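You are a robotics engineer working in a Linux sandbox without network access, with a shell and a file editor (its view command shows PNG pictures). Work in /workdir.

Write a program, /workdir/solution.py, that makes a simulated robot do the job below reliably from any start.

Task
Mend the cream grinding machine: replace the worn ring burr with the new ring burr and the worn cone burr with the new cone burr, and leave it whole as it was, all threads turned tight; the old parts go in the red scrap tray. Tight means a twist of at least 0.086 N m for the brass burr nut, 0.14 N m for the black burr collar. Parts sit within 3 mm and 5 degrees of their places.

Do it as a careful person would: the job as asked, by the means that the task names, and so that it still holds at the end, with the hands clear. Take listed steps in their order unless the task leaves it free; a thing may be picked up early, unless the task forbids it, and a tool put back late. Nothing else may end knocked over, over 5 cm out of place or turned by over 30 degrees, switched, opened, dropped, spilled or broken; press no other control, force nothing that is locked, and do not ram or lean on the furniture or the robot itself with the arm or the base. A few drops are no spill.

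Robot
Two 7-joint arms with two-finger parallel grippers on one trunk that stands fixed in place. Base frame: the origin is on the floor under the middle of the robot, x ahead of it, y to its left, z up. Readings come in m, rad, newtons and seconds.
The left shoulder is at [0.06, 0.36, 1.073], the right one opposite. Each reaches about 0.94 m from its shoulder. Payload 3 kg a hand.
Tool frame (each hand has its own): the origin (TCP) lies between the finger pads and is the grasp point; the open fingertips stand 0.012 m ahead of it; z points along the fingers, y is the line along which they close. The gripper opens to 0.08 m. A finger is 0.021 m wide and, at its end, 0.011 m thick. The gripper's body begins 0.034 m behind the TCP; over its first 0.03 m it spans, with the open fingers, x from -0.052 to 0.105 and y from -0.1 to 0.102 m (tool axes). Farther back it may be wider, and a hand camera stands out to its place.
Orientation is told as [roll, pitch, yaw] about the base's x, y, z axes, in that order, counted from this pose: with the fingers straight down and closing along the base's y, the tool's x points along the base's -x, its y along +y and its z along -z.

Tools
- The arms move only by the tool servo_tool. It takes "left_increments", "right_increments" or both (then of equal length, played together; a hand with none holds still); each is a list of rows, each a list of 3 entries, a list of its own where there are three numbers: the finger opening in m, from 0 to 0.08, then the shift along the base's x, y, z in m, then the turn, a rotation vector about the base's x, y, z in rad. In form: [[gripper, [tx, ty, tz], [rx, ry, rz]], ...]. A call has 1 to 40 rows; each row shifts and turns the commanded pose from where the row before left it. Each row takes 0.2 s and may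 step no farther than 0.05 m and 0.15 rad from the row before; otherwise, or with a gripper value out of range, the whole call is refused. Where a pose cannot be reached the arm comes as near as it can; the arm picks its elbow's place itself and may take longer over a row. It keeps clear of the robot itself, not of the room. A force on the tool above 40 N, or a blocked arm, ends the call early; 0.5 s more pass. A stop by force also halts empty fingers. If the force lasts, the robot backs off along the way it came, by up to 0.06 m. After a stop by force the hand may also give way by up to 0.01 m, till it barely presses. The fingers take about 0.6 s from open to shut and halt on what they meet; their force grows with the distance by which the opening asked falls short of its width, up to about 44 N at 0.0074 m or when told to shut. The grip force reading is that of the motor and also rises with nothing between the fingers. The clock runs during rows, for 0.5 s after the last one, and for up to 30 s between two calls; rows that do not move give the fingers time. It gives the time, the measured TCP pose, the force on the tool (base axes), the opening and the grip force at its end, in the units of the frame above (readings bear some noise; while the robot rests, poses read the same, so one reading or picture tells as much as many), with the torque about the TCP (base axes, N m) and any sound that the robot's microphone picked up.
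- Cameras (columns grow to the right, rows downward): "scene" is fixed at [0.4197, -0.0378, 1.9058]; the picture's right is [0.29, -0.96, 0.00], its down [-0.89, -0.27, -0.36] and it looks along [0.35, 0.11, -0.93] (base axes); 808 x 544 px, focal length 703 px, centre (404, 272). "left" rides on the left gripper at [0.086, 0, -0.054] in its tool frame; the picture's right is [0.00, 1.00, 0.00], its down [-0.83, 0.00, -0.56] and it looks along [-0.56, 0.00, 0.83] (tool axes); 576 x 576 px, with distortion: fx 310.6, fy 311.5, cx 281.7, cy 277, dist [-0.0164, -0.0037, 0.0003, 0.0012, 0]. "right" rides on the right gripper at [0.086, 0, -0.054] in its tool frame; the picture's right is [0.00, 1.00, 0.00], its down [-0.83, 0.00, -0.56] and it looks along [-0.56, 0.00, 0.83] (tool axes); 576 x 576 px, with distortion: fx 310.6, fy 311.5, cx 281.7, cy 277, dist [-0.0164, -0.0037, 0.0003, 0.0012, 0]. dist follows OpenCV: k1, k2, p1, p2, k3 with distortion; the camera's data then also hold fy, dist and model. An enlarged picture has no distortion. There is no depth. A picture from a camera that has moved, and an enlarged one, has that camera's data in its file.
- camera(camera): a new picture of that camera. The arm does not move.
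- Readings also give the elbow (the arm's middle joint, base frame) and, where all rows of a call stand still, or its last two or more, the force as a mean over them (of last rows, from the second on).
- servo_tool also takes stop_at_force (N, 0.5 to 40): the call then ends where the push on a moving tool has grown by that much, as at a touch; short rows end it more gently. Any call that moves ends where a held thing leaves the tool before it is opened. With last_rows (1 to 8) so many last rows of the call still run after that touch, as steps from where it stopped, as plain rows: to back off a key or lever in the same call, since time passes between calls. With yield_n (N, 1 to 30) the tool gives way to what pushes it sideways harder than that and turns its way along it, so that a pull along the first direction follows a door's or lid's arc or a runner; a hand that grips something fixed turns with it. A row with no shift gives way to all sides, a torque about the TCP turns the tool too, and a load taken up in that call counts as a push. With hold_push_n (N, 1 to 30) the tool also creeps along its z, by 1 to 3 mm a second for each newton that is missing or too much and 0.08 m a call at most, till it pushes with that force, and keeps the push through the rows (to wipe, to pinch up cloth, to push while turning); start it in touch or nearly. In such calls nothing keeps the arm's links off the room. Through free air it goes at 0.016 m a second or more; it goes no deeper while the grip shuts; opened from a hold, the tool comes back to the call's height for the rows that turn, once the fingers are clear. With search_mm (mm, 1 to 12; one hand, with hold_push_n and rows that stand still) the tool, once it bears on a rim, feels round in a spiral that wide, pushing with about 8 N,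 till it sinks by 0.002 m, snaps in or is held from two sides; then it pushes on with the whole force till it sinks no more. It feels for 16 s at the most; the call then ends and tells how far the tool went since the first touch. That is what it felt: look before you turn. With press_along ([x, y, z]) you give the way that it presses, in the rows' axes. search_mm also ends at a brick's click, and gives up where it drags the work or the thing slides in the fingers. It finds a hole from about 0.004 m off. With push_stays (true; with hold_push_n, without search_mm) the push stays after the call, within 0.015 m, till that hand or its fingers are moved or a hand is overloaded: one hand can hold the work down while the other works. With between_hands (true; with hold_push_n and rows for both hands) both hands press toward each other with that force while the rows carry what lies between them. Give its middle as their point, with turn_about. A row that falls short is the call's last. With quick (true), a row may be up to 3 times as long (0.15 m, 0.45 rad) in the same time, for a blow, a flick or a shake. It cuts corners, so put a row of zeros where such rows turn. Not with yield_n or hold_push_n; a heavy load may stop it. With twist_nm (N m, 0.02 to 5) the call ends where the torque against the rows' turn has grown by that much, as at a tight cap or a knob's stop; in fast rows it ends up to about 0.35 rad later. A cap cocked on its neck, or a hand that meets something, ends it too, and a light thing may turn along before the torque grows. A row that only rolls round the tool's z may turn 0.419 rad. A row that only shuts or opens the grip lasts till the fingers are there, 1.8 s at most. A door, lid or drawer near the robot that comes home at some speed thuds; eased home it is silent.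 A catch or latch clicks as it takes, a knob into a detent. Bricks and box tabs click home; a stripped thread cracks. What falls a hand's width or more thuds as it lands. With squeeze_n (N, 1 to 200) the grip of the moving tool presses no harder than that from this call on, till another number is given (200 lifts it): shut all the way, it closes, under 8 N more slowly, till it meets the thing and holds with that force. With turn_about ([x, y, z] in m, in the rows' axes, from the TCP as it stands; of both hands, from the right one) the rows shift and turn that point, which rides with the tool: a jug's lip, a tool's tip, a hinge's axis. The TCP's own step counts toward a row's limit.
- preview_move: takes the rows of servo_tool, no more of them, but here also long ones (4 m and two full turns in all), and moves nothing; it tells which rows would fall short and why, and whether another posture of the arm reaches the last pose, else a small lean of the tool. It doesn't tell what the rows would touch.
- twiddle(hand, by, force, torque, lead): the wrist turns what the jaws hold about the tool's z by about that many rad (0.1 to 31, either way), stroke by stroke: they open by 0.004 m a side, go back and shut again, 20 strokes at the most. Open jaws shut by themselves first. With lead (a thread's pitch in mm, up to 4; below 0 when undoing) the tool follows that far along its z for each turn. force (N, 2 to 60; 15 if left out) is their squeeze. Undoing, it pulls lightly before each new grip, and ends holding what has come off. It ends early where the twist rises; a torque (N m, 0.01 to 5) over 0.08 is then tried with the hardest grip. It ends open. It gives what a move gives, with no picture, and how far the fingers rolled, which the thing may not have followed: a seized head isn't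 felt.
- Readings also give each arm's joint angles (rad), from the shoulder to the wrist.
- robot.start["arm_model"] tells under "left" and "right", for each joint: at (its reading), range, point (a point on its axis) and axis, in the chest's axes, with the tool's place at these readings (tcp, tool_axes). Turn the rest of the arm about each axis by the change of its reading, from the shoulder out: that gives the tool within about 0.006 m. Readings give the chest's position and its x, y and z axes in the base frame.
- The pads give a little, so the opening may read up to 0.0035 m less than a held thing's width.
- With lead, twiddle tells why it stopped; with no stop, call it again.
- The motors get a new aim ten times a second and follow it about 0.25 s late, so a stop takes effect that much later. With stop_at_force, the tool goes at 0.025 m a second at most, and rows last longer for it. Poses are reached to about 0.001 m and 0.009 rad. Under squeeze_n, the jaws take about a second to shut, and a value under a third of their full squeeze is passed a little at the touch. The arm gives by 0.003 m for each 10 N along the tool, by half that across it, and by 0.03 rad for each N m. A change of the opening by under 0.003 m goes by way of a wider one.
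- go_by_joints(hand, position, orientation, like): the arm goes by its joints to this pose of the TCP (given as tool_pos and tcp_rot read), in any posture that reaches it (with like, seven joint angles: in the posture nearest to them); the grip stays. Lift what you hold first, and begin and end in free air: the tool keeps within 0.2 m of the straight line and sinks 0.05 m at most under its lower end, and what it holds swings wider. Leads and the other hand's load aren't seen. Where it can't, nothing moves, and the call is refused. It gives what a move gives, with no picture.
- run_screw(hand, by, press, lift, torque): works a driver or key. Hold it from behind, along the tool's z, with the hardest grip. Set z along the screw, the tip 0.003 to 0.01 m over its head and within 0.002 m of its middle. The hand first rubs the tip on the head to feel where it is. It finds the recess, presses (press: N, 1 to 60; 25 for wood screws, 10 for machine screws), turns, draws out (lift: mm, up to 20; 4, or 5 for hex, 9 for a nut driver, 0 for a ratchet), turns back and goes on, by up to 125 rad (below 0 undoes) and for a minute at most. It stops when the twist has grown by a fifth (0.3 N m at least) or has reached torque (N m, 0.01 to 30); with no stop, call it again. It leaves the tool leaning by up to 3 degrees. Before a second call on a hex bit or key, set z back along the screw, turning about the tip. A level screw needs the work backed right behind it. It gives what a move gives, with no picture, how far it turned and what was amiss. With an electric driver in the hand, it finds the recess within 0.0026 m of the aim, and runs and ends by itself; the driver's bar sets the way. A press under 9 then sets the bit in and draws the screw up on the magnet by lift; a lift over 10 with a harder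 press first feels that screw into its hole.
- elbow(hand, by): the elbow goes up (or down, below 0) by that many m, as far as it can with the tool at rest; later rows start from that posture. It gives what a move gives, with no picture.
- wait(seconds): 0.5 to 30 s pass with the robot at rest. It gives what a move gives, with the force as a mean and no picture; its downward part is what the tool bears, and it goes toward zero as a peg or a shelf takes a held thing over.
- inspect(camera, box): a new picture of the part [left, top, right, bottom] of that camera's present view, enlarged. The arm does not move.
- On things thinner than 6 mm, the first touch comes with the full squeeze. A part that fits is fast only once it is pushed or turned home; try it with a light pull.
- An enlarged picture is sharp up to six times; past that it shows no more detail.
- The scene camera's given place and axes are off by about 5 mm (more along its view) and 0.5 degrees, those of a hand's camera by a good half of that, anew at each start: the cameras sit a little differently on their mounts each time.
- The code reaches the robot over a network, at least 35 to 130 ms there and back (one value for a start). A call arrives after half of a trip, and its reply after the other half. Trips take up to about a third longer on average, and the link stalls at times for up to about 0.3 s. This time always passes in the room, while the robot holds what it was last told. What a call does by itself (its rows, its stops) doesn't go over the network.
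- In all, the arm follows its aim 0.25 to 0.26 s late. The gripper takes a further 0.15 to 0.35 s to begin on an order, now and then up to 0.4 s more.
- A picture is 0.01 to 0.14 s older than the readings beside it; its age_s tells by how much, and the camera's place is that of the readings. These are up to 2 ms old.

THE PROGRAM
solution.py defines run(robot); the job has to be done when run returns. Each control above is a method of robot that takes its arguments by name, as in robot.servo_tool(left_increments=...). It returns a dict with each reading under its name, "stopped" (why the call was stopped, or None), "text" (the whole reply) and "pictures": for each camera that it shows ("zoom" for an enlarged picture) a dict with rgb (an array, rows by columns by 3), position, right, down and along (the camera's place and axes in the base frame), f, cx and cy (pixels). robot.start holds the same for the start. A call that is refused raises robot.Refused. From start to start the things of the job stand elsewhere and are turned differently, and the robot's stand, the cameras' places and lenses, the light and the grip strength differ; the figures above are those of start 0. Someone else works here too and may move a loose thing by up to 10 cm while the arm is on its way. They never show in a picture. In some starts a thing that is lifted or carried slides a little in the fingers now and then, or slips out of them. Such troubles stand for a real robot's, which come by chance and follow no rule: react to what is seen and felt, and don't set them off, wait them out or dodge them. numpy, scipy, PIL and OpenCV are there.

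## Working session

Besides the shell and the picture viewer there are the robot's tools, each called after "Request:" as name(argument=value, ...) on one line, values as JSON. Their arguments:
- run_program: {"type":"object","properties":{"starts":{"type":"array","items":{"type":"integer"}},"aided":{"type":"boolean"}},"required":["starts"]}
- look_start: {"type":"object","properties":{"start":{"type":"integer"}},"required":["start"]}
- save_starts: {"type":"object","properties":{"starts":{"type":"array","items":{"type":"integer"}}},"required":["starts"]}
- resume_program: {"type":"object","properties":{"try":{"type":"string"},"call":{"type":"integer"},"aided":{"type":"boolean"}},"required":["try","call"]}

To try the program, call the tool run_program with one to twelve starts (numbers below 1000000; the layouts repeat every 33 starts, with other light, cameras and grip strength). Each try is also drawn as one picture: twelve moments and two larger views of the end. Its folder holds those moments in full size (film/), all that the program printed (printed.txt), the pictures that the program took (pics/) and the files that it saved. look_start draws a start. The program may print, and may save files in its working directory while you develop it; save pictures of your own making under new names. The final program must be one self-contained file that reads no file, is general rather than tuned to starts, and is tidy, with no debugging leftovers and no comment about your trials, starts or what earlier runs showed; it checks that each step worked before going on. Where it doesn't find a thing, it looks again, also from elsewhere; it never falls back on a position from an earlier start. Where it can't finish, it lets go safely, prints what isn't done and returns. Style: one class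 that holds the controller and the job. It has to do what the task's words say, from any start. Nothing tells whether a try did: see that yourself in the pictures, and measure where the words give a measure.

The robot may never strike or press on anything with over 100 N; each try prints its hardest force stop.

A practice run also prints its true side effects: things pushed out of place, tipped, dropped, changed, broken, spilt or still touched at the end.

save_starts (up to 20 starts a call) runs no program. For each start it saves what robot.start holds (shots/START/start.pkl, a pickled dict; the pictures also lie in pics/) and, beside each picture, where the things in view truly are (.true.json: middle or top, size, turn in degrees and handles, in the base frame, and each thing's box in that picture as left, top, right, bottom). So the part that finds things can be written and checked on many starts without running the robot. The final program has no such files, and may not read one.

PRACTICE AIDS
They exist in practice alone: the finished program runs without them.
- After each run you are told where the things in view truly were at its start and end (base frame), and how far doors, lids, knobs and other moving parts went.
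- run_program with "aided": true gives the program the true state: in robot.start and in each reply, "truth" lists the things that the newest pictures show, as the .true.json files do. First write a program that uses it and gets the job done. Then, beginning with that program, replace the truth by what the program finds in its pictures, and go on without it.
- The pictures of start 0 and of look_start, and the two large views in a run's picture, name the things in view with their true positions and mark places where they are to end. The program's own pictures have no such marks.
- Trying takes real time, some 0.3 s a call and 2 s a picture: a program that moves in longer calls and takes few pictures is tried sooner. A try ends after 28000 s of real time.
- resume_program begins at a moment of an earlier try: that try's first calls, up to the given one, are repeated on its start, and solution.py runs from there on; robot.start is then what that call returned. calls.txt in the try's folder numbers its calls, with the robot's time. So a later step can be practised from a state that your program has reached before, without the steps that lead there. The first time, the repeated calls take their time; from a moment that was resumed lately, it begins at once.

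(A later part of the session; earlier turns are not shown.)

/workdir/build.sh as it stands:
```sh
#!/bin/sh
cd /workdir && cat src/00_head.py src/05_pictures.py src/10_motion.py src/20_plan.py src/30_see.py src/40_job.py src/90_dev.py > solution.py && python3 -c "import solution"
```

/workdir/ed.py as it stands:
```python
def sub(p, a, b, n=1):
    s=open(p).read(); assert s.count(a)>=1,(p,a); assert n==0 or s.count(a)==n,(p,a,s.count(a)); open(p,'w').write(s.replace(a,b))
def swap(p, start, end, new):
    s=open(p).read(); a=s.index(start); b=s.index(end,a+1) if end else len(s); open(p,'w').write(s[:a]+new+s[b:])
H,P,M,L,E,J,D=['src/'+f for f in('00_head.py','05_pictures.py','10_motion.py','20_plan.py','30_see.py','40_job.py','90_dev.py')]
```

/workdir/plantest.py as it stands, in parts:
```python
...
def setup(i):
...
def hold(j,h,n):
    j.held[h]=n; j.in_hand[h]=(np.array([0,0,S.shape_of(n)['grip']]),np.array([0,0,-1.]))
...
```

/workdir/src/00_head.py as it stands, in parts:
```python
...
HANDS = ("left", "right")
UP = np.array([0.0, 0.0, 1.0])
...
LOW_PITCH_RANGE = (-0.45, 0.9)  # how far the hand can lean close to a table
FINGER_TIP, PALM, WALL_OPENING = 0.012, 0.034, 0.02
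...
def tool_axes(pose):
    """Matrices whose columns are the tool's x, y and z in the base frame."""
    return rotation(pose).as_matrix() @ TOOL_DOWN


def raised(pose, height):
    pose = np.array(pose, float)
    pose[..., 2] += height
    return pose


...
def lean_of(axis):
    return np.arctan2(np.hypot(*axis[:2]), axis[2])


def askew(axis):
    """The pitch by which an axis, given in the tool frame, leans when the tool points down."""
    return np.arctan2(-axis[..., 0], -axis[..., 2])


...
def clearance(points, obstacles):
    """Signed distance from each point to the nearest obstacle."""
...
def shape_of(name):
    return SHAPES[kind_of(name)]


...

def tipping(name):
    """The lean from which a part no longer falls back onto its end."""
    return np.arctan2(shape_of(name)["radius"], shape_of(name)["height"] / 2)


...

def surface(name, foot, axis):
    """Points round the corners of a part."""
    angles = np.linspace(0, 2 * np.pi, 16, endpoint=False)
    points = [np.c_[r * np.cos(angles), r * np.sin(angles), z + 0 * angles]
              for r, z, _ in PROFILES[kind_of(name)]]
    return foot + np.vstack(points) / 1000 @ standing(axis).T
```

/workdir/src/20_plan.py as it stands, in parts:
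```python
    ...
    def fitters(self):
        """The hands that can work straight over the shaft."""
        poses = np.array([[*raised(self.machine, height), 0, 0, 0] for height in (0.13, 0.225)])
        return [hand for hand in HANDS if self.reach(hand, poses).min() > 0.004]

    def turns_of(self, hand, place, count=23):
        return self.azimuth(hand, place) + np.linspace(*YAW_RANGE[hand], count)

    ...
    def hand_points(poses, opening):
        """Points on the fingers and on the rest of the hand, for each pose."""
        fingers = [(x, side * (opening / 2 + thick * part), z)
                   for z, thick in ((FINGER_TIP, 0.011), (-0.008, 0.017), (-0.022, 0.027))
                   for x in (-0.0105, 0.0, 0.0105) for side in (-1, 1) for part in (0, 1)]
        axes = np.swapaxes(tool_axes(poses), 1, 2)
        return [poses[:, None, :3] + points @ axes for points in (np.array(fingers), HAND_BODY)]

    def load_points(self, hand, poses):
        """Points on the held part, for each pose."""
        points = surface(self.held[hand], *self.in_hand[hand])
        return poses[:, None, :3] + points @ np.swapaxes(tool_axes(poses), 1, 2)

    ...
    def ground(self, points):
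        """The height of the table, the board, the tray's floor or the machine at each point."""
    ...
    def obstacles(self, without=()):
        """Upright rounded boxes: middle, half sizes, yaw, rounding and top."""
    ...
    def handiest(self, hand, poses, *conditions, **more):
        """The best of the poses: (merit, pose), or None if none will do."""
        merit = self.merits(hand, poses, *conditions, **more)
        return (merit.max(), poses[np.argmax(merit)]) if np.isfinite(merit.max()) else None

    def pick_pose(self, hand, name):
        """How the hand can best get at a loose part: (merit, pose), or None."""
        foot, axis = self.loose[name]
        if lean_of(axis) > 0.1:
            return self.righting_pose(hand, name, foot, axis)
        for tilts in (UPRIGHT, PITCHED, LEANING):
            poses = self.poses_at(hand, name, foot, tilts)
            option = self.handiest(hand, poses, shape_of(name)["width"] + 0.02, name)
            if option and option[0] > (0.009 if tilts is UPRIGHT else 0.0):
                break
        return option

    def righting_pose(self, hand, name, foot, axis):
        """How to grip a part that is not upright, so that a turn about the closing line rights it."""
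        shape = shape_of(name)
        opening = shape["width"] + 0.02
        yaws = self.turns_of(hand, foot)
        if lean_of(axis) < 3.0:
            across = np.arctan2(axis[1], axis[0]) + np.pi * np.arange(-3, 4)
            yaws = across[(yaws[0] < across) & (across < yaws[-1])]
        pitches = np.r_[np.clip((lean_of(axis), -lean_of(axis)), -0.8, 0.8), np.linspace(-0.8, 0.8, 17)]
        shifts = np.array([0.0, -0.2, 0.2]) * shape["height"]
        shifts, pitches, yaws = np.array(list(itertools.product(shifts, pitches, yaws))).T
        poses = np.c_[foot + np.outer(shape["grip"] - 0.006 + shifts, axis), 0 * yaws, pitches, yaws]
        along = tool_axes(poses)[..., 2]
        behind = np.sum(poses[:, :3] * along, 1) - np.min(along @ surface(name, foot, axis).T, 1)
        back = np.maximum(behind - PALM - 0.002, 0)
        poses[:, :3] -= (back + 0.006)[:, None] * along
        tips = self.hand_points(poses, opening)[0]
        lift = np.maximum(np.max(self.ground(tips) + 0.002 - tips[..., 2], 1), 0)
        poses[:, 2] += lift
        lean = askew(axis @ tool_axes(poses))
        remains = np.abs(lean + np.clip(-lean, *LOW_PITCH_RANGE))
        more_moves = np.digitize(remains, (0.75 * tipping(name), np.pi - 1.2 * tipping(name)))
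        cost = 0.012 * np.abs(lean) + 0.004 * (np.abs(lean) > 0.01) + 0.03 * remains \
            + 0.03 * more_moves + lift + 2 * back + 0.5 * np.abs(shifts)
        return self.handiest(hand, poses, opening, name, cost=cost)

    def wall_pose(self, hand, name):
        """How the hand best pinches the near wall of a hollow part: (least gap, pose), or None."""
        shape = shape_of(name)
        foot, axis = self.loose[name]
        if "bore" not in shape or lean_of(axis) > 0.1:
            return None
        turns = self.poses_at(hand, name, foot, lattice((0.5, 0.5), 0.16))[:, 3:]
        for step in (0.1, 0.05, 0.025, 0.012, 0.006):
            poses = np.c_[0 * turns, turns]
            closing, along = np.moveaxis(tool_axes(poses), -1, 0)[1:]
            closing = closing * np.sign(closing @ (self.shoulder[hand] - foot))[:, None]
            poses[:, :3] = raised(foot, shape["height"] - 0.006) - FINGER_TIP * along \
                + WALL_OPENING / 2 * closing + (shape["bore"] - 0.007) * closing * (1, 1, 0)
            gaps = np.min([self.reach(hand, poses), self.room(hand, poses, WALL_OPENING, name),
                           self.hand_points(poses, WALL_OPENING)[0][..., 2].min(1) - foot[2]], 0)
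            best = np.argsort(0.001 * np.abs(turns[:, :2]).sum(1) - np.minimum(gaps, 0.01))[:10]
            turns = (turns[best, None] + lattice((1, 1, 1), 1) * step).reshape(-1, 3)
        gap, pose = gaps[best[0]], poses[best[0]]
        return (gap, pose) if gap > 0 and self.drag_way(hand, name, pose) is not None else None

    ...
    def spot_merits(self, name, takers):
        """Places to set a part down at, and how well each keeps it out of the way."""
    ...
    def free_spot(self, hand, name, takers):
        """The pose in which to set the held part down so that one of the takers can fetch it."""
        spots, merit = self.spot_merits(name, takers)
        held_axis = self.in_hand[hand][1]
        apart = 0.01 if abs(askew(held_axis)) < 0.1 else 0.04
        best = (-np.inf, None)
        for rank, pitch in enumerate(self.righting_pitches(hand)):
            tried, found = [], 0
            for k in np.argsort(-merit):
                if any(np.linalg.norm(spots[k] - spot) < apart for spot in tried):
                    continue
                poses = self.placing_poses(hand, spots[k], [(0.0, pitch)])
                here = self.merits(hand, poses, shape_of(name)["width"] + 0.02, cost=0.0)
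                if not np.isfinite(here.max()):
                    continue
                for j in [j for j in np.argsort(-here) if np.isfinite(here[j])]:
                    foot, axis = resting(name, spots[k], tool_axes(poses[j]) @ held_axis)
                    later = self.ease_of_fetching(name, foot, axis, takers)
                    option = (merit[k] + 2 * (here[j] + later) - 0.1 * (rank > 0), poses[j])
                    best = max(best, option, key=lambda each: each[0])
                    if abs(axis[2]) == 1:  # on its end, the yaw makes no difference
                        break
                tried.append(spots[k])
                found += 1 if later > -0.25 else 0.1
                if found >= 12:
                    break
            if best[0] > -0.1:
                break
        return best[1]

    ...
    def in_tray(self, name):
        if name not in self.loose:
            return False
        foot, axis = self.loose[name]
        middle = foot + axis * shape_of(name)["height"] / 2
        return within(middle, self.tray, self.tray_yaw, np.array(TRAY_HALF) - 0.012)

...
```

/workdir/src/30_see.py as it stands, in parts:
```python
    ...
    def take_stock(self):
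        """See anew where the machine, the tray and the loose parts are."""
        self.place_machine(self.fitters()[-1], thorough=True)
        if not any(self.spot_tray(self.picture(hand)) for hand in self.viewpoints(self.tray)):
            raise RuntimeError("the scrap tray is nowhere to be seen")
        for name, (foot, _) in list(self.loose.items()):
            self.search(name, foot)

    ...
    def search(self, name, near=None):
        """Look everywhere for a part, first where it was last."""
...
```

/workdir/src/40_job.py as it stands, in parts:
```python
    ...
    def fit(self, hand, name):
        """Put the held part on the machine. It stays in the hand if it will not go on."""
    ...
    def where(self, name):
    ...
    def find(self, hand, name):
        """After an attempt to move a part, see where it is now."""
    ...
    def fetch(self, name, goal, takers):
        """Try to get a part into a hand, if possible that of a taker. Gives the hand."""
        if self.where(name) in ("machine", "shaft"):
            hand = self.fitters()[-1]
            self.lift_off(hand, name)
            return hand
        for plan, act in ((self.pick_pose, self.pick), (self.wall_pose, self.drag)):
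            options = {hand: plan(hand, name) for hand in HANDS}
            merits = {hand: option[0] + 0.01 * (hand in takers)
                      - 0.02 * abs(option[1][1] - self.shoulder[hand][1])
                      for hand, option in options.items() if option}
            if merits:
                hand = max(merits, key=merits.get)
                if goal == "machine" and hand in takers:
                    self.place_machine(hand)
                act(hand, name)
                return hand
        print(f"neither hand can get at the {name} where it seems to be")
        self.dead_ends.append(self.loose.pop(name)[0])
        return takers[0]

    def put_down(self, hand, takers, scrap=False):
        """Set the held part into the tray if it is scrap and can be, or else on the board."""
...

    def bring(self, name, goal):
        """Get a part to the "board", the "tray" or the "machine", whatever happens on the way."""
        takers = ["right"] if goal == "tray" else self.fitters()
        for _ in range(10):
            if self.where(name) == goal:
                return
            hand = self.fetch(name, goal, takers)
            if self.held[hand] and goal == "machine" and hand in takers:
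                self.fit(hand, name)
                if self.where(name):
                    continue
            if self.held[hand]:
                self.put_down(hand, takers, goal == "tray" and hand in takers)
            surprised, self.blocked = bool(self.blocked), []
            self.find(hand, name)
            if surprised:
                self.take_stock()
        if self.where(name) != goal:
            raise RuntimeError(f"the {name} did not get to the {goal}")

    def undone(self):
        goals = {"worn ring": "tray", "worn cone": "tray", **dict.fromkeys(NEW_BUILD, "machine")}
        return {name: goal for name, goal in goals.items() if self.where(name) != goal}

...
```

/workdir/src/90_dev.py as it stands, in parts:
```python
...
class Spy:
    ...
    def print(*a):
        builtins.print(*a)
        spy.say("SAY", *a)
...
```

```bash
cd /workdir && python3 - <<'E'
import glob,re,numpy as np
for f in sorted(glob.glob('runs/0*/log.txt')):
    L=open(f).read().split('\n')
    m=re.search(r'-> survey \[\] None \[ *(\S+) +(\S+)','\n'.join(L))
    if not m: continue
    M=np.array([float(m.group(1)),float(m.group(2)),0.752])
    for i,l in enumerate(L):
        if re.search(r'left the tool|leaves the tool|has left|slipped',l) and l.startswith('  #'):
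            p=np.array([float(x) for x in re.search(r' p\[(.*?)\]',l).group(1).split(',')])
            prev=[x for x in L[:i] if x.startswith('BEGIN')][-1]
            after=[x for x in L[i:i+90] if 'locate' in x and "[('" in x][:1]
            a=re.search(r"\[\('(.*?)', \[(.*?)\], (\S+), (\d+)",after[0]) if after else None
            print(f[5:-8],l.split()[0],l.split()[2][-26:],prev[6:26],'at',(p-M).round(3),'->',(a.group(1),(np.array([float(x) for x in a.group(2).split(',')])-M).round(3),a.group(4)) if a else None, 'thud' in l)
E
grep -h "SAY.*slipped" runs/0*/log.txt | sort | uniq -c
```

```text
015_start105 #375 fit>go fit right new ring at [-0.088  0.157  0.056] -> ('new ring burr', array([-0.091,  0.156,  0.012]), '0') False
015_start111 #241 fetch>pick pick left nut at [-0.101  0.11   0.044] -> ('brass burr nut', array([-0.1  ,  0.113,  0.008]), '0') False
015_start131 #188 put_down>set_down>go set_down right nut [ at [-0.013  0.022  0.185] -> ('brass burr nut', array([-0.013,  0.035,  0.12 ]), '180') False
017_start131 #91 fetch>lift_off>feel lift_off right colla at [0.    0.    0.188] -> ('black burr collar', array([-0.   ,  0.   ,  0.136]), '0') False
017_start159 #197 put_down>set_down>go set_down right worn  at [ 0.051 -0.119  0.202] -> ('worn cone burr', array([ 0.018, -0.044,  0.124]), '0') False
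017_start159 #454 fit>go fit right hopper at [-0.051 -0.13   0.215] -> ('bean hopper', array([-0.067, -0.168,  0.031]), '0') False
021_start176 #225 >close_on>grip>set_fingers pick left new cone at [-0.118  0.165  0.026] -> ('new cone burr', array([-0.   , -0.001,  0.181]), '0') False
021_start219 #65 put_down>set_down>go set_down right hoppe at [-0.053 -0.144  0.224] -> ('bean hopper', array([-0.082, -0.175,  0.029]), '90') True
021_start219 #267 fit>go fit right nut at [ 0.072 -0.107  0.175] -> ('brass burr nut', array([ 0.052, -0.141,  0.008]), '180') False
022_start3 #121 fetch>lift_off>feel lift_off right worn  at [ 0.    -0.     0.192] -> ('worn ring burr', array([-0.   , -0.001,  0.124]), '0') False
022_start7 #77 put_down>set_down>go set_down right hoppe at [-0.062 -0.172  0.073] -> ('bean hopper', array([-0.08 , -0.171,  0.029]), '90') False
      3 SAY the hopper slipped out of the right hand
      1 SAY the new ring slipped out of the right hand
      1 SAY the nut slipped out of the left hand
      2 SAY the nut slipped out of the right hand
      1 SAY the worn cone slipped out of the right hand
```

```bash
cd /workdir && cat > /tmp/e.py <<'E'
from ed import *
swap(H,'def tipping(name','def surface(','''def quarter_turns(name, lean):
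    """How a part that is let go with this lean settles: upright (0), on its side (1) or head (2)."""
    tipping = np.arctan2(shape_of(name)["radius"], shape_of(name)["height"] / 2)
    return np.digitize(lean, (0.75 * tipping, np.pi - tipping))


def resting(name, spot, axis):
    """The foot and axis with which a part comes to rest when it is let go over a spot like this."""
    shape, turns = shape_of(name), quarter_turns(name, lean_of(axis))
    if turns != 1:
        return (raised(spot, shape["height"]), -UP) if turns else (spot, UP)
    axis = axis * (1, 1, 0) / np.hypot(*axis[:2])
    return raised(spot, shape["radius"]) - axis * shape["height"] / 2, axis


''')
swap(L,'    def righting_pose(self','    def wall_pose(','''    def righting_pose(self, hand, name, foot, axis, slants=(0.0,)):
        """How to grip a part that is not upright, so that a turn about the closing line rights it.

        Fingers that close at a slant turn a lying part square to them."""
        shape = shape_of(name)
        opening = shape["width"] + 0.02
        yaws = self.turns_of(hand, foot)
        if lean_of(axis) < 3.0:
            across = np.arctan2(axis[1], axis[0]) + np.add.outer(np.pi * np.arange(-3, 4), slants)
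            yaws = across[(yaws[0] < across) & (across < yaws[-1])]
        pitches = np.r_[np.clip((lean_of(axis), -lean_of(axis)), -0.8, 0.8), np.linspace(-0.8, 0.8, 17)]
        shifts = np.array([0.0, -0.2, 0.2]) * shape["height"]
        shifts, pitches, yaws = np.array(list(itertools.product(shifts, pitches, yaws))).T
        poses = np.c_[foot + np.outer(shape["grip"] - 0.006 + shifts, axis), 0 * yaws, pitches, yaws]
        closing, along = np.moveaxis(tool_axes(poses), -1, 0)[1:]
        points = surface(name, foot, axis).T
        back = np.maximum(np.sum(poses[:, :3] * along, 1) - np.min(along @ points, 1) - PALM - 0.002, 0)
        across = closing @ points - np.sum(poses[:, :3] * closing, 1)[:, None]
        poses[:, :3] += (across.max(1) + across.min(1))[:, None] / 2 * closing - (back + 0.006)[:, None] * along
        tips = self.hand_points(poses, opening)[0]
        lift = np.maximum(np.max(self.ground(tips) + 0.002 - tips[..., 2], 1), 0)
        poses[:, 2] += lift
        lean = askew(axis @ tool_axes(poses))
        remains = np.abs(lean + np.clip(-lean, *LOW_PITCH_RANGE))
        cost = 0.012 * np.abs(lean) + 0.004 * (np.abs(lean) > 0.01) + 0.03 * remains \\
            + 0.03 * quarter_turns(name, remains) + lift + 2 * back + 0.5 * np.abs(shifts) \\
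            + 0.05 * np.abs(closing @ axis)
        cost[np.ptp(across, axis=1) > opening - 0.005] = np.inf
        return self.handiest(hand, poses, opening, name, cost=cost)

''')
sub(L,'return self.righting_pose(hand, name, foot, axis)\n','return self.righting_pose(hand, name, foot, axis, np.linspace(-0.6, 0.6, 7))\n')
sub(L,'    def wall_pose(self','''    def in_the_way(self, name):
        """Another loose part that keeps both hands from this one, or None."""
        for other in [other for other in self.loose if other != name and not self.in_tray(other)]:
            place = self.loose.pop(other)
            free = any(self.pick_pose(hand, name) for hand in HANDS)
            self.loose[other] = place
            if free and any(self.pick_pose(hand, other) for hand in HANDS):
                return other
        return None

    def wall_pose(self''')
E
python3 /tmp/e.py && sh build.sh && cat > rtest.py <<'E'
# kinematic simulation of righting from random tumbled states
import sys,time,numpy as np,solution as S,plantest
rng=np.random.default_rng(int(sys.argv[1]))
def move(j,name,f):
    o={hh:j.pick_pose(hh,name) for hh in S.HANDS}; o={k:v for k,v in o.items() if v}
    if not o: return None
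    hh=max(o,key=lambda k:o[k][0]+0.01*(k in f)); pose=o[hh][1]
    foot,ax=j.loose.pop(name); A=S.tool_axes(pose); a=ax@A*(1,0,1)
    j.held[hh]=name; j.in_hand[hh]=((foot-pose[:3])@A*(1,0,1),a/np.linalg.norm(a))
    p=j.free_spot(hh,name,f)
    if p is None: return 'NO SPOT'
    sp=j.load_points(hh,p[None])[0].mean(0); sp[2]=j.ground(sp)
    ax=S.tool_axes(p)@j.in_hand[hh][1]; j.held[hh]=None
    j.loose[name]=S.resting(name,sp,ax)
    return f"{hh[0]} {pose[4]:.2f}>{p[4]:.2f} {np.degrees(S.lean_of(ax)):.0f}° {(sp-j.machine)[:2].round(2)}"
for case in range(int(sys.argv[2])):
    i=int(rng.integers(33)); j=plantest.setup(i); f=j.fitters(); h=f[-1]
    name=rng.choice(['nut','nut','nut','hopper','collar','new ring','new cone'])
    for n in reversed(S.OLD_BUILD):
        j.fitted.remove(n)
        if n.startswith('worn'): j.loose[n]=(j.tray+(0,0.03 if 'ring' in n else -0.03,0.004),S.UP); continue
        plantest.hold(j,h,n); p=j.free_spot(h,n,f); j.loose[n]=(np.r_[p[:2],j.ground(p[:3])],S.UP); j.held[h]=None
        if n==name: break
    home=j.loose[name][0]; R=S.shape_of(name)['radius']
    while True:
        spot=j.machine+(home-j.machine)*min(rng.uniform(0,1.5),1)+np.r_[rng.normal(0,0.02,2),0]; spot[2]=j.ground(spot)
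        if S.clearance(S.raised(spot,0.008),[o for o in j.obstacles((name,)) if o[-1]>spot[2]+0.001])>R: break
    a=rng.uniform(0,6.28)
    axis=-S.UP if rng.random()<0.5 else np.array([np.cos(a),np.sin(a),0])
    j.loose[name]=S.resting(name,spot,axis)
    out=[]; t0=time.time()
    for step in range(6):
        if j.loose[name][1][2]==1: break
        r=move(j,name,f)
        if r is None:
            other=j.in_the_way(name)
            r='NO PICK' if other is None else f'({other}: {move(j,other,f)})'
        out.append(r)
        if r.startswith('NO'): break
    print(i,name,(spot-j.machine).round(2),axis.round(1),''.join(x[0] for x in f),'|',' ; '.join(out),f'{time.time()-t0:.0f}s',flush=True)
E
(timeout 540 python3 rtest.py 1 30 > o1 2>&1 &) ; timeout 540 python3 rtest.py 2 30 > o2 2>&1; sleep 20; cat o1 o2 | cut -c1-190
```

```text
15 hopper [-0.07 -0.28  0.  ] [-0. -0. -1.] lr | l -0.60>0.90 94° [-0.08 -0.25] ; r 0.80>-0.45 18° [-0.08 -0.25] 10s
9 new ring [-0.01  0.13  0.  ] [ 0. -1.  0.] r | l 0.00>-0.45 64° [-0.04  0.11] ; r -0.30>-0.45 81° [-0.04  0.11] ; r -0.30>-0.45 81° [-0.04  0.11] ; r -0.30>-0.45 81° [-0.04  0.11] ; r -0.3
26 nut [-0.12 -0.3   0.  ] [-0. -0. -1.] lr | r 0.70>-0.45 114° [-0.08  0.29] ; l 0.70>-0.30 33° [-0.02  0.28] 11s
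29 nut [ 0.04 -0.05  0.11] [-1.   0.1  0. ] lr | l -0.60>0.75 13° [-0.09  0.23] 6s
24 new cone [0.03 0.22 0.  ] [0.5 0.8 0. ] lr | l -0.30>0.90 21° [0.03 0.14] 1s
13 hopper [-0.05 -0.14  0.  ] [-0. -0. -1.] r | r -0.60>0.90 94° [-0.09 -0.2 ] ; r 0.80>-0.45 18° [-0.06 -0.17] 4s
12 nut [-0.12  0.09  0.  ] [-0.1  1.   0. ] lr | l -0.20>0.90 27° [0.06 0.14] 1s
19 hopper [0.05 0.11 0.  ] [ 0.4 -0.9  0. ] l | l -0.40>-0.45 87° [0.08 0.3 ] ; l -0.30>0.90 21° [0.07 0.16] 3s
25 new ring [0.07 0.11 0.  ] [1. 0. 0.] lr | l -0.20>0.90 27° [0.02 0.16] 1s
8 new ring [-0.05  0.19  0.  ] [-0.6 -0.8  0. ] lr | r -0.20>0.90 27° [-0.08  0.26] 1s
32 new cone [0.04 0.07 0.  ] [-0.5 -0.9  0. ] r | NO PICK 1s
31 new ring [0.01 0.26 0.  ] [-0. -0. -1.] lr | l 0.70>-0.45 114° [0.06 0.2 ] ; l 0.80>-0.45 18° [0.06 0.16] 6s
28 new ring [0.05 0.08 0.  ] [-0. -0. -1.] lr | l 0.80>-0.45 108° [-0.    0.23] ; l 0.80>-0.45 18° [-0.    0.16] 6s
29 new cone [-0.09  0.14  0.  ] [-0. -0. -1.] lr | l 0.70>-0.30 123° [-0.09  0.19] ; l 0.80>-0.45 18° [-0.05  0.14] 11s
25 new cone [-0.04  0.05  0.11] [-0.  1.  0.] lr | l -0.80>0.77 0° [-0.02  0.14] 1s
5 collar [-0.08  0.18  0.  ] [ 0.5 -0.8  0. ] lr | r -0.60>0.90 4° [-0.06  0.17] 1s
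18 nut [-0.11  0.1   0.  ] [-0.8 -0.6  0. ] lr | l 0.80>-0.30 27° [-0.11  0.23] 5s
32 collar [-0.09 -0.25  0.  ] [-0. -0. -1.] r | r 0.80>-0.45 108° [-0.09 -0.3 ] ; r -0.30>0.90 21° [-0.09 -0.3 ] 5s
30 hopper [-0.07 -0.17  0.  ] [-0. -0. -1.] r | r -0.60>0.90 94° [-0.09 -0.2 ] ; r 0.80>-0.45 18° [-0.06 -0.17] 4s
2 new cone [-0.08  0.1   0.  ] [0.7 0.7 0. ] l | l 0.70>-0.45 24° [-0.08 -0.14] 1s
23 nut [-0.03 -0.21  0.  ] [-0.8  0.6  0. ] lr | r 0.40>0.90 61° [-0.11 -0.31] ; r -0.30>0.75 30° [-0.11  0.29] 8s
0 collar [-0.01  0.13  0.  ] [-0.8  0.6  0. ] l | l -0.50>0.90 10° [-0.    0.12] 2s
31 nut [-0.11  0.11  0.  ] [-0. -0. -1.] lr | r 0.70>-0.45 114° [-0.11  0.26] ; l -0.30>0.75 30° [0.1  0.12] 10s
11 nut [-0.08  0.19  0.  ] [-0. -0. -1.] lr | r -0.30>0.90 111° [-0.11  0.31] ; l -0.30>0.75 30° [0.09 0.24] 9s
16 new ring [0.01 0.17 0.  ] [-0. -0. -1.] lr | l 0.70>-0.45 114° [-0.    0.23] ; l 0.80>-0.45 18° [-0.    0.16] 6s
14 new cone [-0.02  0.04  0.11] [ 0.3 -0.9  0. ] lr | r -0.60>0.90 4° [-0.05  0.14] 1s
14 nut [ 0.08 -0.1   0.  ] [-0. -0. -1.] lr | r 0.70>-0.45 114° [-0.11  0.26] ; l 0.70>-0.30 33° [0.02 0.14] 14s
26 nut [-0.02 -0.1   0.  ] [ 0.3 -1.   0. ] lr | (hopper: r 0.00>0.00 0° [-0.08 -0.25]) ; r -0.40>0.75 24° [-0.11  0.29] 19s
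27 nut [-0.08  0.13  0.  ] [-0. -0. -1.] lr | l -0.30>0.90 111° [0.08 0.18] ; l -0.30>0.75 30° [0.06 0.14] 12s
6 collar [-0.08 -0.26  0.  ] [-0. -0. -1.] r | r 0.80>-0.45 108° [-0.09 -0.3 ] ; r -0.30>0.90 21° [-0.09 -0.3 ] 5s
7 collar [-0.1   0.16  0.  ] [-0. -0. -1.] lr | l 0.80>-0.45 108° [-0.09  0.16] ; r -0.30>0.90 21° [-0.09  0.16] 6s
19 hopper [0.08 0.14 0.  ] [-0. -0. -1.] l | l -0.60>0.90 94° [0.08 0.3 ] ; l -0.20>0.90 27° [0.07 0.16] 2s
18 collar [-0.07 -0.29  0.  ] [-0. -0. -1.] lr | r 0.80>-0.45 108° [-0.09 -0.3 ] ; r -0.50>0.90 10° [-0.09 -0.3 ] 5s
19 hopper [0.04 0.13 0.  ] [ 0.8 -0.6  0. ] l | l -0.30>-0.45 81° [0.08 0.3 ] ; l -0.30>0.90 21° [0.07 0.16] 3s
2 new ring [-0.02  0.09  0.  ] [-0. -0. -1.] l | l -0.40>0.90 106° [-0.1  -0.18] ; l -0.40>0.90 16° [-0.06 -0.16] 4s
8 nut [ 0.03 -0.04  0.11] [ 0.8 -0.6  0. ] lr | r -0.60>0.90 4° [-0.1  0.3] 4s
14 nut [ 0.14 -0.11  0.  ] [-0. -0. -1.] lr | r -0.30>0.90 111° [-0.08  0.28] ; l 0.70>-0.30 33° [0.02 0.14] 9s
32 nut [-0.02  0.04  0.11] [-0. -0. -1.] r | r -0.80>0.75 91° [-0.11  0.19] ; r -0.30>0.75 30° [-0.08  0.16] 15s
9 hopper [-0.02 -0.12  0.  ] [ 0.9 -0.4  0. ] r | NO PICK 1s
1 collar [-0.08 -0.3   0.  ] [0.1 1.  0. ] lr | r 0.60>-0.45 30° [-0.09  0.23] 1s
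32 hopper [-0.07 -0.18  0.  ] [1.  0.1 0. ] r | r -0.20>0.90 27° [-0.06 -0.17] 1s
16 nut [-0.07  0.09  0.  ] [-0.7  0.7  0. ] lr | l -0.40>0.75 24° [0.12 0.2 ] 6s
20 nut [-0.04  0.01  0.11] [-0.3  0.9  0. ] lr | l -0.80>0.77 0° [0.06 0.25] 1s
0 nut [0.1  0.32 0.  ] [0.3 1.  0. ] l | l 0.70>-0.30 33° [0.08 0.31] 6s
31 new ring [0.03 0.2  0.  ] [-0. -0. -1.] lr | l 0.70>-0.45 114° [0.06 0.2 ] ; l 0.80>-0.45 18° [0.06 0.16] 6s
25 new cone [-0.08  0.15  0.  ] [-0. -0. -1.] lr | l 0.70>-0.30 123° [-0.04  0.18] ; l 0.70>-0.45 24° [-0.02  0.14] 13s
16 hopper [-0.05 -0.18  0.  ] [-0. -0. -1.] lr | r -0.60>0.90 94° [-0.09 -0.2 ] ; r 0.80>-0.45 18° [-0.06 -0.17] 5s
27 new cone [-0.01  0.08  0.  ] [ 0.7 -0.7  0. ] lr | NO PICK 1s
3 collar [-0.01 -0.1   0.  ] [-0. -0. -1.] r | (hopper: r 0.00>0.00 0° [-0.06 -0.28]) ; r -0.50>0.90 100° [-0.09 -0.17] ; r -0.20>0.90 27° [-0.06 -0.14] 7s
0 new cone [-0.12  0.14  0.  ] [-1.   0.2  0. ] l | l 0.80>-0.45 18° [-0.08 -0.14] 1s
17 nut [-0.06  0.17  0.  ] [-0. -0. -1.] lr | l 0.80>-0.30 117° [0.06 0.2 ] ; l 0.70>-0.30 33° [-0.    0.14] 18s
12 collar [-0.07 -0.28  0.  ] [-0. -0. -1.] lr | r 0.80>-0.45 108° [-0.06 -0.3 ] ; l -0.40>0.90 16° [0.08 0.16] 5s
30 nut [-0.08  0.13  0.  ] [-0.1 -1.   0. ] r | r 0.00>0.75 47° [-0.11  0.19] ; r -0.30>0.75 30° [-0.08  0.16] 15s
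25 nut [ 0.05 -0.04  0.11] [-0.6 -0.8  0. ] lr | r -0.10>0.90 33° [-0.11  0.26] 4s
0 nut [0.04 0.26 0.  ] [ 0.9 -0.5  0. ] l | l 0.20>-0.30 61° [0.08 0.31] ; l -0.10>0.90 33° [0.08 0.31] 11s
14 new cone [0.01 0.04 0.11] [ 0.5 -0.9  0. ] lr | r 0.80>-0.45 18° [-0.03  0.14] 1s
24 nut [ 0.01 -0.17  0.  ] [0.9 0.5 0. ] lr | r -0.10>0.90 33° [-0.11  0.26] 6s
21 nut [-0.1  -0.27  0.  ] [-0. -0. -1.] lr | r 0.70>-0.45 114° [-0.09  0.29] ; l 0.70>-0.30 33° [0.09 0.13] 20s
```

```bash
cd /workdir && cat > /tmp/e.py <<'E'
from ed import *
sub(L,'''        spots, merit = self.spot_merits(name, takers)
        held_axis = self.in_hand[hand][1]
        apart = 0.01 if abs(askew(held_axis)) < 0.1 else 0.04
''','''        held_axis = self.in_hand[hand][1]
        apart, takers = (0.01, takers) if abs(askew(held_axis)) < 0.1 else (0.04, HANDS)
        spots, merit = self.spot_merits(name, takers)
''')
sub(J,'''        print(f"neither hand can get at the {name} where it seems to be")
        self.dead_ends.append(self.loose.pop(name)[0])
        return takers[0]''','''        other = self.in_the_way(name)
        if other:
            self.move(other, "board")
        else:
            print(f"neither hand can get at the {name} where it seems to be")
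            self.dead_ends.append(self.loose.pop(name)[0])
        return takers[0]''')
swap(J,'    def bring(self','    def undone(','''    def move(self, name, goal):
        """Take a part once towards the "board", the "tray" or the "machine", and see where it is."""
        takers = ["right"] if goal == "tray" else self.fitters()
        hand = self.fetch(name, goal, takers)
        if self.held[hand] and goal == "machine" and hand in takers:
            self.fit(hand, name)
            if self.where(name):
                return
        if self.held[hand]:
            self.put_down(hand, takers, goal == "tray" and hand in takers)
        surprised, self.blocked = bool(self.blocked), []
        self.find(hand, name)
        if surprised:
            self.take_stock()

    def bring(self, name, goal):
        """Get a part to its goal, whatever happens on the way."""
        for _ in range(12):
            if self.where(name) != goal:
                self.move(name, goal)
        if self.where(name) != goal:
            raise RuntimeError(f"the {name} did not get to the {goal}")

''')
E
python3 /tmp/e.py && sh build.sh && timeout 500 python3 plantest.py 0 2 6 9 15 21 27 32 | cut -c1-330
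```

```text
0 [0.763 0.06 ] ['left'] 6.1s [('stage', [-0.08, -0.16, -1.4]), ('worn ring', [-0.001, -0.038, 0.0, -0.15, 1.191]), ('stage', [-0.08, -0.14, -1.39]), ('worn cone', [-0.011, 0.027, 0.0, -0.15, 0.053])] 
      [('new cone', {'l': (0.022, [0.0, 0.0]), 'r': (0.011, [0.0, -0.2])}), ('new ring', {'l': (0.022, [0.0, 0.0])})]
2 [0.763 0.06 ] ['left'] 7.6s [('stage', [-0.08, -0.16, -1.4]), ('worn ring', [-0.001, -0.038, 0.0, -0.15, 1.191]), ('stage', [-0.08, -0.14, -1.39]), ('worn cone', [-0.011, 0.027, 0.0, -0.15, 0.053])] 
      [('new cone', {'l': (0.022, [0.0, 0.0]), 'r': (0.004, [0.0, -0.4])}), ('new ring', {'l': (0.002, [0.0, -0.4])})]
6 [ 0.763 -0.04 ] ['right'] 7.7s [('worn ring', [-0.0, -0.038, 0.0, -0.15, 1.31]), ('worn cone', [-0.018, 0.027, 0.0, 0.0, -0.068])] 
      [('new cone', {'l': (0.004, [0.0, -0.4])}), ('over', [-0.05, 0.12], {'r': (0.017, [0.0, 0.0])}), ('new ring', {'l': (0.022, [0.0, 0.0]), 'r': (-0.005, [0.0, 0.6])})]
9 [ 0.763 -0.04 ] ['right'] 5.4s [('worn ring', [-0.0, -0.038, 0.0, -0.15, 1.31]), ('worn cone', [-0.018, 0.027, 0.0, 0.0, -0.068])] 
      [('new cone', {'l': (0.022, [0.0, 0.0]), 'r': (0.022, [0.0, 0.0])}), ('new ring', {'l': (0.022, [0.0, 0.0]), 'r': (0.004, [0.0, -0.4])})]
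15 [0.713 0.01 ] ['left', 'right'] 13.0s [('worn ring', [0.0, -0.036, 0.0, 0.0, -1.538]), ('worn cone', [0.0, 0.027, 0.0, 0.0, 1.462])] 
      [('new cone', {'r': (-0.007, [0.0, -0.5])}), ('new ring', {'l': (0.022, [0.0, 0.0]), 'r': (0.022, [0.0, 0.0])})]
21 [0.713 0.01 ] ['left', 'right'] 10.8s [('worn ring', [0.0, -0.036, 0.0, 0.0, -1.539]), ('worn cone', [0.0, 0.027, 0.0, 0.0, 1.462])] 
      [('new cone', {'l': (0.013, [0.0, 0.0]), 'r': (0.012, [0.0, 0.0])}), ('new ring', {})]
27 [0.713 0.01 ] ['left', 'right'] 9.0s [('worn ring', [0.0, -0.036, 0.0, 0.0, -1.538]), ('worn cone', [0.0, 0.027, 0.0, 0.0, 1.462])] 
      [('new cone', {'l': (0.005, [0.0, -0.2]), 'r': (0.004, [0.0, -0.4])}), ('new ring', {'l': (0.022, [0.0, 0.0]), 'r': (0.009, [0.0, -0.3])})]
32 [ 0.763 -0.04 ] ['right'] 9.0s [('worn ring', [-0.0, -0.038, 0.0, -0.15, 1.31]), ('worn cone', [-0.018, 0.027, 0.0, 0.0, -0.068])] 
      [('new cone', {'l': (-0.0, [0.0, -0.2])}), ('over', [-0.05, 0.12], {'r': (0.017, [0.0, 0.0])}), ('new ring', {'l': (0.022, [0.0, 0.0])}), ('over', [-0.09, 0.16], {'r': (0.022, [0.0, 0.0])})]
```

Request:
run_program(starts=[180,219,233,237,246,258,263,243,232,231,240,250], aided=true)

```text
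start 180: the program ran to its end; ended at 910 s after 500 calls; force stops 0; side effects: none; picture: runs/023_start180/film.png
truly, at the start (base frame, m): new cone burr middle [0.688, -0.08, 0.764], turned -74.0 degrees; new ring burr middle [0.647, 0.165, 0.764], turned -131.0 degrees; bean hopper middle [0.713, 0.01, 0.923], turned -90.0 degrees; black burr collar middle [0.713, 0.01, 0.885], turned -90.0 degrees; walnut hopper lid middle [0.713, 0.01, 0.955], turned -90.0 degrees; scrap top [0.808, -0.235, 0.756], turned -90.0 degrees
truly, at the end (base frame, m): bean hopper middle [0.713, 0.01, 0.923], turned -90.0 degrees; black burr collar middle [0.713, 0.01, 0.885], turned 114.0 degrees; walnut hopper lid middle [0.713, 0.01, 0.955], turned -90.0 degrees; worn ring burr middle [0.808, -0.272, 0.768], turned 157.0 degrees; worn cone burr middle [0.806, -0.21, 0.768], turned -37.0 degrees; scrap top [0.808, -0.235, 0.756], turned -90.0 degrees
the nut holds against a twist of 0.11 N m or more
the collar holds against a twist of 0.17 N m or more
the machine is mended

start 219: the program ran to its end; ended at 886 s after 508 calls; force stops 0; side effects: none; picture: runs/023_start219/film.png
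truly, at the start (base frame, m): new cone burr middle [0.587, 0.06, 0.764], turned -82.0 degrees; new ring burr middle [0.819, 0.008, 0.764], turned -33.0 degrees; bean hopper middle [0.713, 0.01, 0.923], turned -90.0 degrees; black burr collar middle [0.713, 0.01, 0.885], turned -90.0 degrees; walnut hopper lid middle [0.713, 0.01, 0.955], turned -90.0 degrees; scrap top [0.808, -0.235, 0.756], turned -90.0 degrees
truly, at the end (base frame, m): bean hopper middle [0.712, 0.01, 0.923], turned -81.0 degrees; black burr collar middle [0.713, 0.01, 0.885], turned 47.0 degrees; walnut hopper lid middle [0.712, 0.01, 0.955], turned -81.0 degrees; worn ring burr middle [0.807, -0.2, 0.768], turned -35.0 degrees; worn cone burr middle [0.806, -0.261, 0.768], turned 153.0 degrees; scrap top [0.808, -0.235, 0.756], turned -90.0 degrees
the nut holds against a twist of 0.11 N m or more
the collar holds against a twist of 0.17 N m or more
the hopper slipped out of the right hand
the machine is mended

start 233: the program ran to its end; ended at 896 s after 522 calls; force stops 0; side effects: none; picture: runs/023_start233/film.png
truly, at the start (base frame, m): new cone burr middle [0.649, 0.266, 0.764], turned -123.0 degrees; new ring burr middle [0.756, 0.156, 0.764], turned 102.0 degrees; bean hopper middle [0.763, 0.06, 0.923], turned -90.0 degrees; black burr collar middle [0.763, 0.06, 0.885], turned -90.0 degrees; walnut hopper lid middle [0.763, 0.06, 0.955], turned -90.0 degrees; scrap top [0.858, -0.185, 0.756], turned -90.0 degrees
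truly, at the end (base frame, m): bean hopper middle [0.763, 0.06, 0.923], turned -90.0 degrees; black burr collar middle [0.763, 0.06, 0.885], turned 113.0 degrees; walnut hopper lid middle [0.763, 0.06, 0.955], turned -90.0 degrees; worn ring burr middle [0.855, -0.225, 0.768], turned -118.0 degrees; worn cone burr middle [0.858, -0.167, 0.768], turned -129.0 degrees; scrap top [0.858, -0.185, 0.756], turned -90.0 degrees
the nut holds against a twist of 0.11 N m or more
the collar holds against a twist of 0.17 N m or more
the machine is mended

start 237: the program ran to its end; ended at 917 s after 524 calls; force stops 0; side effects: none; picture: runs/023_start237/film.png
truly, at the start (base frame, m): new cone burr middle [0.833, 0.067, 0.764], turned 75.0 degrees; new ring burr middle [0.732, 0.213, 0.764], turned -129.0 degrees; bean hopper middle [0.763, -0.04, 0.923], turned -90.0 degrees; black burr collar middle [0.763, -0.04, 0.885], turned -90.0 degrees; walnut hopper lid middle [0.763, -0.04, 0.955], turned -90.0 degrees; scrap top [0.858, -0.285, 0.756], turned -90.0 degrees
truly, at the end (base frame, m): bean hopper middle [0.764, -0.04, 0.923], turned -88.0 degrees; black burr collar middle [0.764, -0.04, 0.885], turned 115.0 degrees; walnut hopper lid middle [0.764, -0.04, 0.955], turned -88.0 degrees; worn ring burr middle [0.86, -0.323, 0.768], turned -40.0 degrees; worn cone burr middle [0.84, -0.258, 0.768], turned -105.0 degrees; scrap top [0.858, -0.285, 0.756], turned -90.0 degrees
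the hopper slipped out of the right hand
the new cone slipped out of the left hand
the nut holds against a twist of 0.11 N m or more
the collar holds against a twist of 0.17 N m or more
the machine is mended

start 246: the program ran to its end; ended at 898 s after 502 calls; force stops 0; side effects: none; picture: runs/023_start246/film.png
truly, at the start (base frame, m): new cone burr middle [0.688, -0.08, 0.764], turned -74.0 degrees; new ring burr middle [0.647, 0.165, 0.764], turned -131.0 degrees; bean hopper middle [0.713, 0.01, 0.923], turned -90.0 degrees; black burr collar middle [0.713, 0.01, 0.885], turned -90.0 degrees; walnut hopper lid middle [0.713, 0.01, 0.955], turned -90.0 degrees; scrap top [0.808, -0.235, 0.756], turned -90.0 degrees; cream grinding machine middle [0.695, 0.009, 0.826], turned -90.0 degrees
truly, at the end (base frame, m): bean hopper middle [0.713, 0.009, 0.923], turned -91.0 degrees; black burr collar middle [0.713, 0.01, 0.885], turned 115.0 degrees; walnut hopper lid middle [0.713, 0.009, 0.955], turned -91.0 degrees; worn ring burr middle [0.809, -0.271, 0.768], turned 152.0 degrees; worn cone burr middle [0.808, -0.21, 0.768], turned -36.0 degrees; scrap top [0.808, -0.235, 0.756], turned -90.0 degrees
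the nut holds against a twist of 0.11 N m or more
the collar holds against a twist of 0.17 N m or more
the machine is mended

start 258: the program ran to its end; ended at 849 s after 483 calls; force stops 0; side effects: none; picture: runs/023_start258/film.png
truly, at the start (base frame, m): new cone burr middle [0.665, 0.114, 0.764], turned 45.0 degrees; new ring burr middle [0.636, 0.254, 0.764], turned -81.0 degrees; bean hopper middle [0.713, 0.01, 0.923], turned -90.0 degrees; black burr collar middle [0.713, 0.01, 0.885], turned -90.0 degrees; walnut hopper lid middle [0.713, 0.01, 0.955], turned -90.0 degrees; scrap top [0.808, -0.235, 0.756], turned -90.0 degrees
truly, at the end (base frame, m): bean hopper middle [0.713, 0.009, 0.923], turned -91.0 degrees; black burr collar middle [0.713, 0.01, 0.885], turned 112.0 degrees; walnut hopper lid middle [0.713, 0.009, 0.955], turned -91.0 degrees; worn ring burr middle [0.807, -0.269, 0.768], turned 156.0 degrees; worn cone burr middle [0.806, -0.208, 0.768], turned -36.0 degrees; scrap top [0.808, -0.235, 0.756], turned -90.0 degrees
the nut holds against a twist of 0.11 N m or more
the collar holds against a twist of 0.17 N m or more
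the machine is mended

start 263: the program ran to its end; ended at 833 s after 489 calls; force stops 0; side effects: none; picture: runs/023_start263/film.png
truly, at the start (base frame, m): new cone burr middle [0.806, 0.061, 0.764], turned 150.0 degrees; new ring burr middle [0.799, 0.177, 0.764], turned -113.0 degrees; bean hopper middle [0.763, -0.04, 0.923], turned -90.0 degrees; black burr collar middle [0.763, -0.04, 0.885], turned -90.0 degrees; walnut hopper lid middle [0.763, -0.04, 0.955], turned -90.0 degrees; scrap top [0.858, -0.285, 0.756], turned -90.0 degrees; cream grinding machine middle [0.745, -0.041, 0.826], turned -90.0 degrees
truly, at the end (base frame, m): bean hopper middle [0.763, -0.041, 0.923], turned -90.0 degrees; black burr collar middle [0.763, -0.041, 0.885], turned 113.0 degrees; walnut hopper lid middle [0.763, -0.041, 0.955], turned -90.0 degrees; worn ring burr middle [0.855, -0.32, 0.768], turned -23.0 degrees; worn cone burr middle [0.838, -0.257, 0.768], turned -118.0 degrees; scrap top [0.858, -0.286, 0.756], turned -90.0 degrees
the nut holds against a twist of 0.11 N m or more
the collar holds against a twist of 0.17 N m or more
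the machine is mended

start 243: the program ran to its end; ended at 787 s after 456 calls; force stops 0; side effects: none; picture: runs/023_start243/film.png
truly, at the start (base frame, m): new cone burr middle [0.668, 0.245, 0.764], turned -105.0 degrees; new ring burr middle [0.568, 0.239, 0.76], turned 64.0 degrees; bean hopper middle [0.713, 0.06, 0.923], turned -90.0 degrees; black burr collar middle [0.713, 0.06, 0.885], turned -90.0 degrees; walnut hopper lid middle [0.713, 0.06, 0.955], turned -90.0 degrees; scrap top [0.808, -0.185, 0.756], turned -90.0 degrees
truly, at the end (base frame, m): bean hopper middle [0.713, 0.06, 0.923], turned -90.0 degrees; black burr collar middle [0.713, 0.06, 0.885], turned 113.0 degrees; walnut hopper lid middle [0.713, 0.06, 0.955], turned -90.0 degrees; worn ring burr middle [0.809, -0.149, 0.768], turned -35.0 degrees; worn cone burr middle [0.808, -0.213, 0.768], turned -40.0 degrees; scrap top [0.808, -0.185, 0.756], turned -90.0 degrees
the nut holds against a twist of 0.11 N m or more
the collar holds against a twist of 0.17 N m or more
the machine is mended

start 232: the program ran to its end; ended at 786 s after 444 calls; force stops 0; side effects: none; picture: runs/023_start232/film.png
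truly, at the start (base frame, m): new cone burr middle [0.568, 0.128, 0.759], turned -32.0 degrees; new ring burr middle [0.727, 0.151, 0.764], turned -79.0 degrees; bean hopper middle [0.713, 0.01, 0.923], turned -90.0 degrees; black burr collar middle [0.713, 0.01, 0.885], turned -90.0 degrees; walnut hopper lid middle [0.713, 0.01, 0.955], turned -90.0 degrees; scrap top [0.808, -0.235, 0.756], turned -90.0 degrees
truly, at the end (base frame, m): bean hopper middle [0.713, 0.01, 0.923], turned -91.0 degrees; black burr collar middle [0.713, 0.01, 0.885], turned 112.0 degrees; walnut hopper lid middle [0.713, 0.01, 0.955], turned -91.0 degrees; worn ring burr middle [0.807, -0.272, 0.768], turned 152.0 degrees; worn cone burr middle [0.808, -0.209, 0.768], turned -36.0 degrees; scrap top [0.808, -0.235, 0.756], turned -90.0 degrees
the nut holds against a twist of 0.11 N m or more
the collar holds against a twist of 0.17 N m or more
the machine is mended

start 231: the program ran to its end; ended at 906 s after 531 calls; force stops 0; side effects: none; picture: runs/023_start231/film.png
truly, at the start (base frame, m): new cone burr middle [0.655, 0.193, 0.764], turned -126.0 degrees; new ring burr middle [0.823, 0.285, 0.764], turned -32.0 degrees; bean hopper middle [0.763, 0.06, 0.923], turned -90.0 degrees; black burr collar middle [0.763, 0.06, 0.885], turned -90.0 degrees; walnut hopper lid middle [0.763, 0.06, 0.955], turned -90.0 degrees; scrap top [0.858, -0.185, 0.756], turned -90.0 degrees
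truly, at the end (base frame, m): bean hopper middle [0.763, 0.059, 0.923], turned -89.0 degrees; black burr collar middle [0.763, 0.06, 0.885], turned 114.0 degrees; walnut hopper lid middle [0.763, 0.059, 0.955], turned -89.0 degrees; worn ring burr middle [0.857, -0.227, 0.768], turned -119.0 degrees; worn cone burr middle [0.853, -0.157, 0.768], turned 173.0 degrees; scrap top [0.858, -0.185, 0.756], turned -90.0 degrees
the nut holds against a twist of 0.11 N m or more
the collar holds against a twist of 0.17 N m or more
the machine is mended

start 240: the program ran to its end; ended at 827 s after 483 calls; force stops 0; side effects: none; picture: runs/023_start240/film.png
truly, at the start (base frame, m): new cone burr middle [0.672, 0.129, 0.764], turned 152.0 degrees; new ring burr middle [0.737, 0.156, 0.764], turned 111.0 degrees; bean hopper middle [0.763, -0.04, 0.923], turned -90.0 degrees; black burr collar middle [0.763, -0.04, 0.885], turned -90.0 degrees; walnut hopper lid middle [0.763, -0.04, 0.955], turned -90.0 degrees; scrap top [0.858, -0.285, 0.756], turned -90.0 degrees
truly, at the end (base frame, m): bean hopper middle [0.763, -0.04, 0.923], turned -90.0 degrees; black burr collar middle [0.763, -0.04, 0.885], turned 115.0 degrees; walnut hopper lid middle [0.763, -0.04, 0.955], turned -90.0 degrees; worn ring burr middle [0.856, -0.321, 0.768], turned 154.0 degrees; worn cone burr middle [0.84, -0.258, 0.768], turned -118.0 degrees; scrap top [0.858, -0.285, 0.756], turned -90.0 degrees
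the nut holds against a twist of 0.11 N m or more
the collar holds against a twist of 0.17 N m or more
the machine is mended

start 250: the program ran to its end; ended at 901 s after 521 calls; force stops 0; side effects: none; picture: runs/023_start250/film.png
truly, at the start (base frame, m): new cone burr middle [0.679, 0.19, 0.764], turned 61.0 degrees; new ring burr middle [0.729, 0.3, 0.764], turned -139.0 degrees; bean hopper middle [0.763, 0.06, 0.923], turned -90.0 degrees; black burr collar middle [0.763, 0.06, 0.885], turned -90.0 degrees; walnut hopper lid middle [0.763, 0.06, 0.955], turned -90.0 degrees; scrap top [0.858, -0.185, 0.756], turned -90.0 degrees
truly, at the end (base frame, m): bean hopper middle [0.763, 0.06, 0.923], turned -91.0 degrees; black burr collar middle [0.764, 0.06, 0.885], turned 158.0 degrees; walnut hopper lid middle [0.763, 0.06, 0.955], turned -91.0 degrees; worn ring burr middle [0.858, -0.226, 0.768], turned -119.0 degrees; worn cone burr middle [0.85, -0.159, 0.768], turned 175.0 degrees; scrap top [0.858, -0.185, 0.756], turned -90.0 degrees
the nut holds against a twist of 0.11 N m or more
the collar holds against a twist of 0.17 N m or more
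the machine is mended
```

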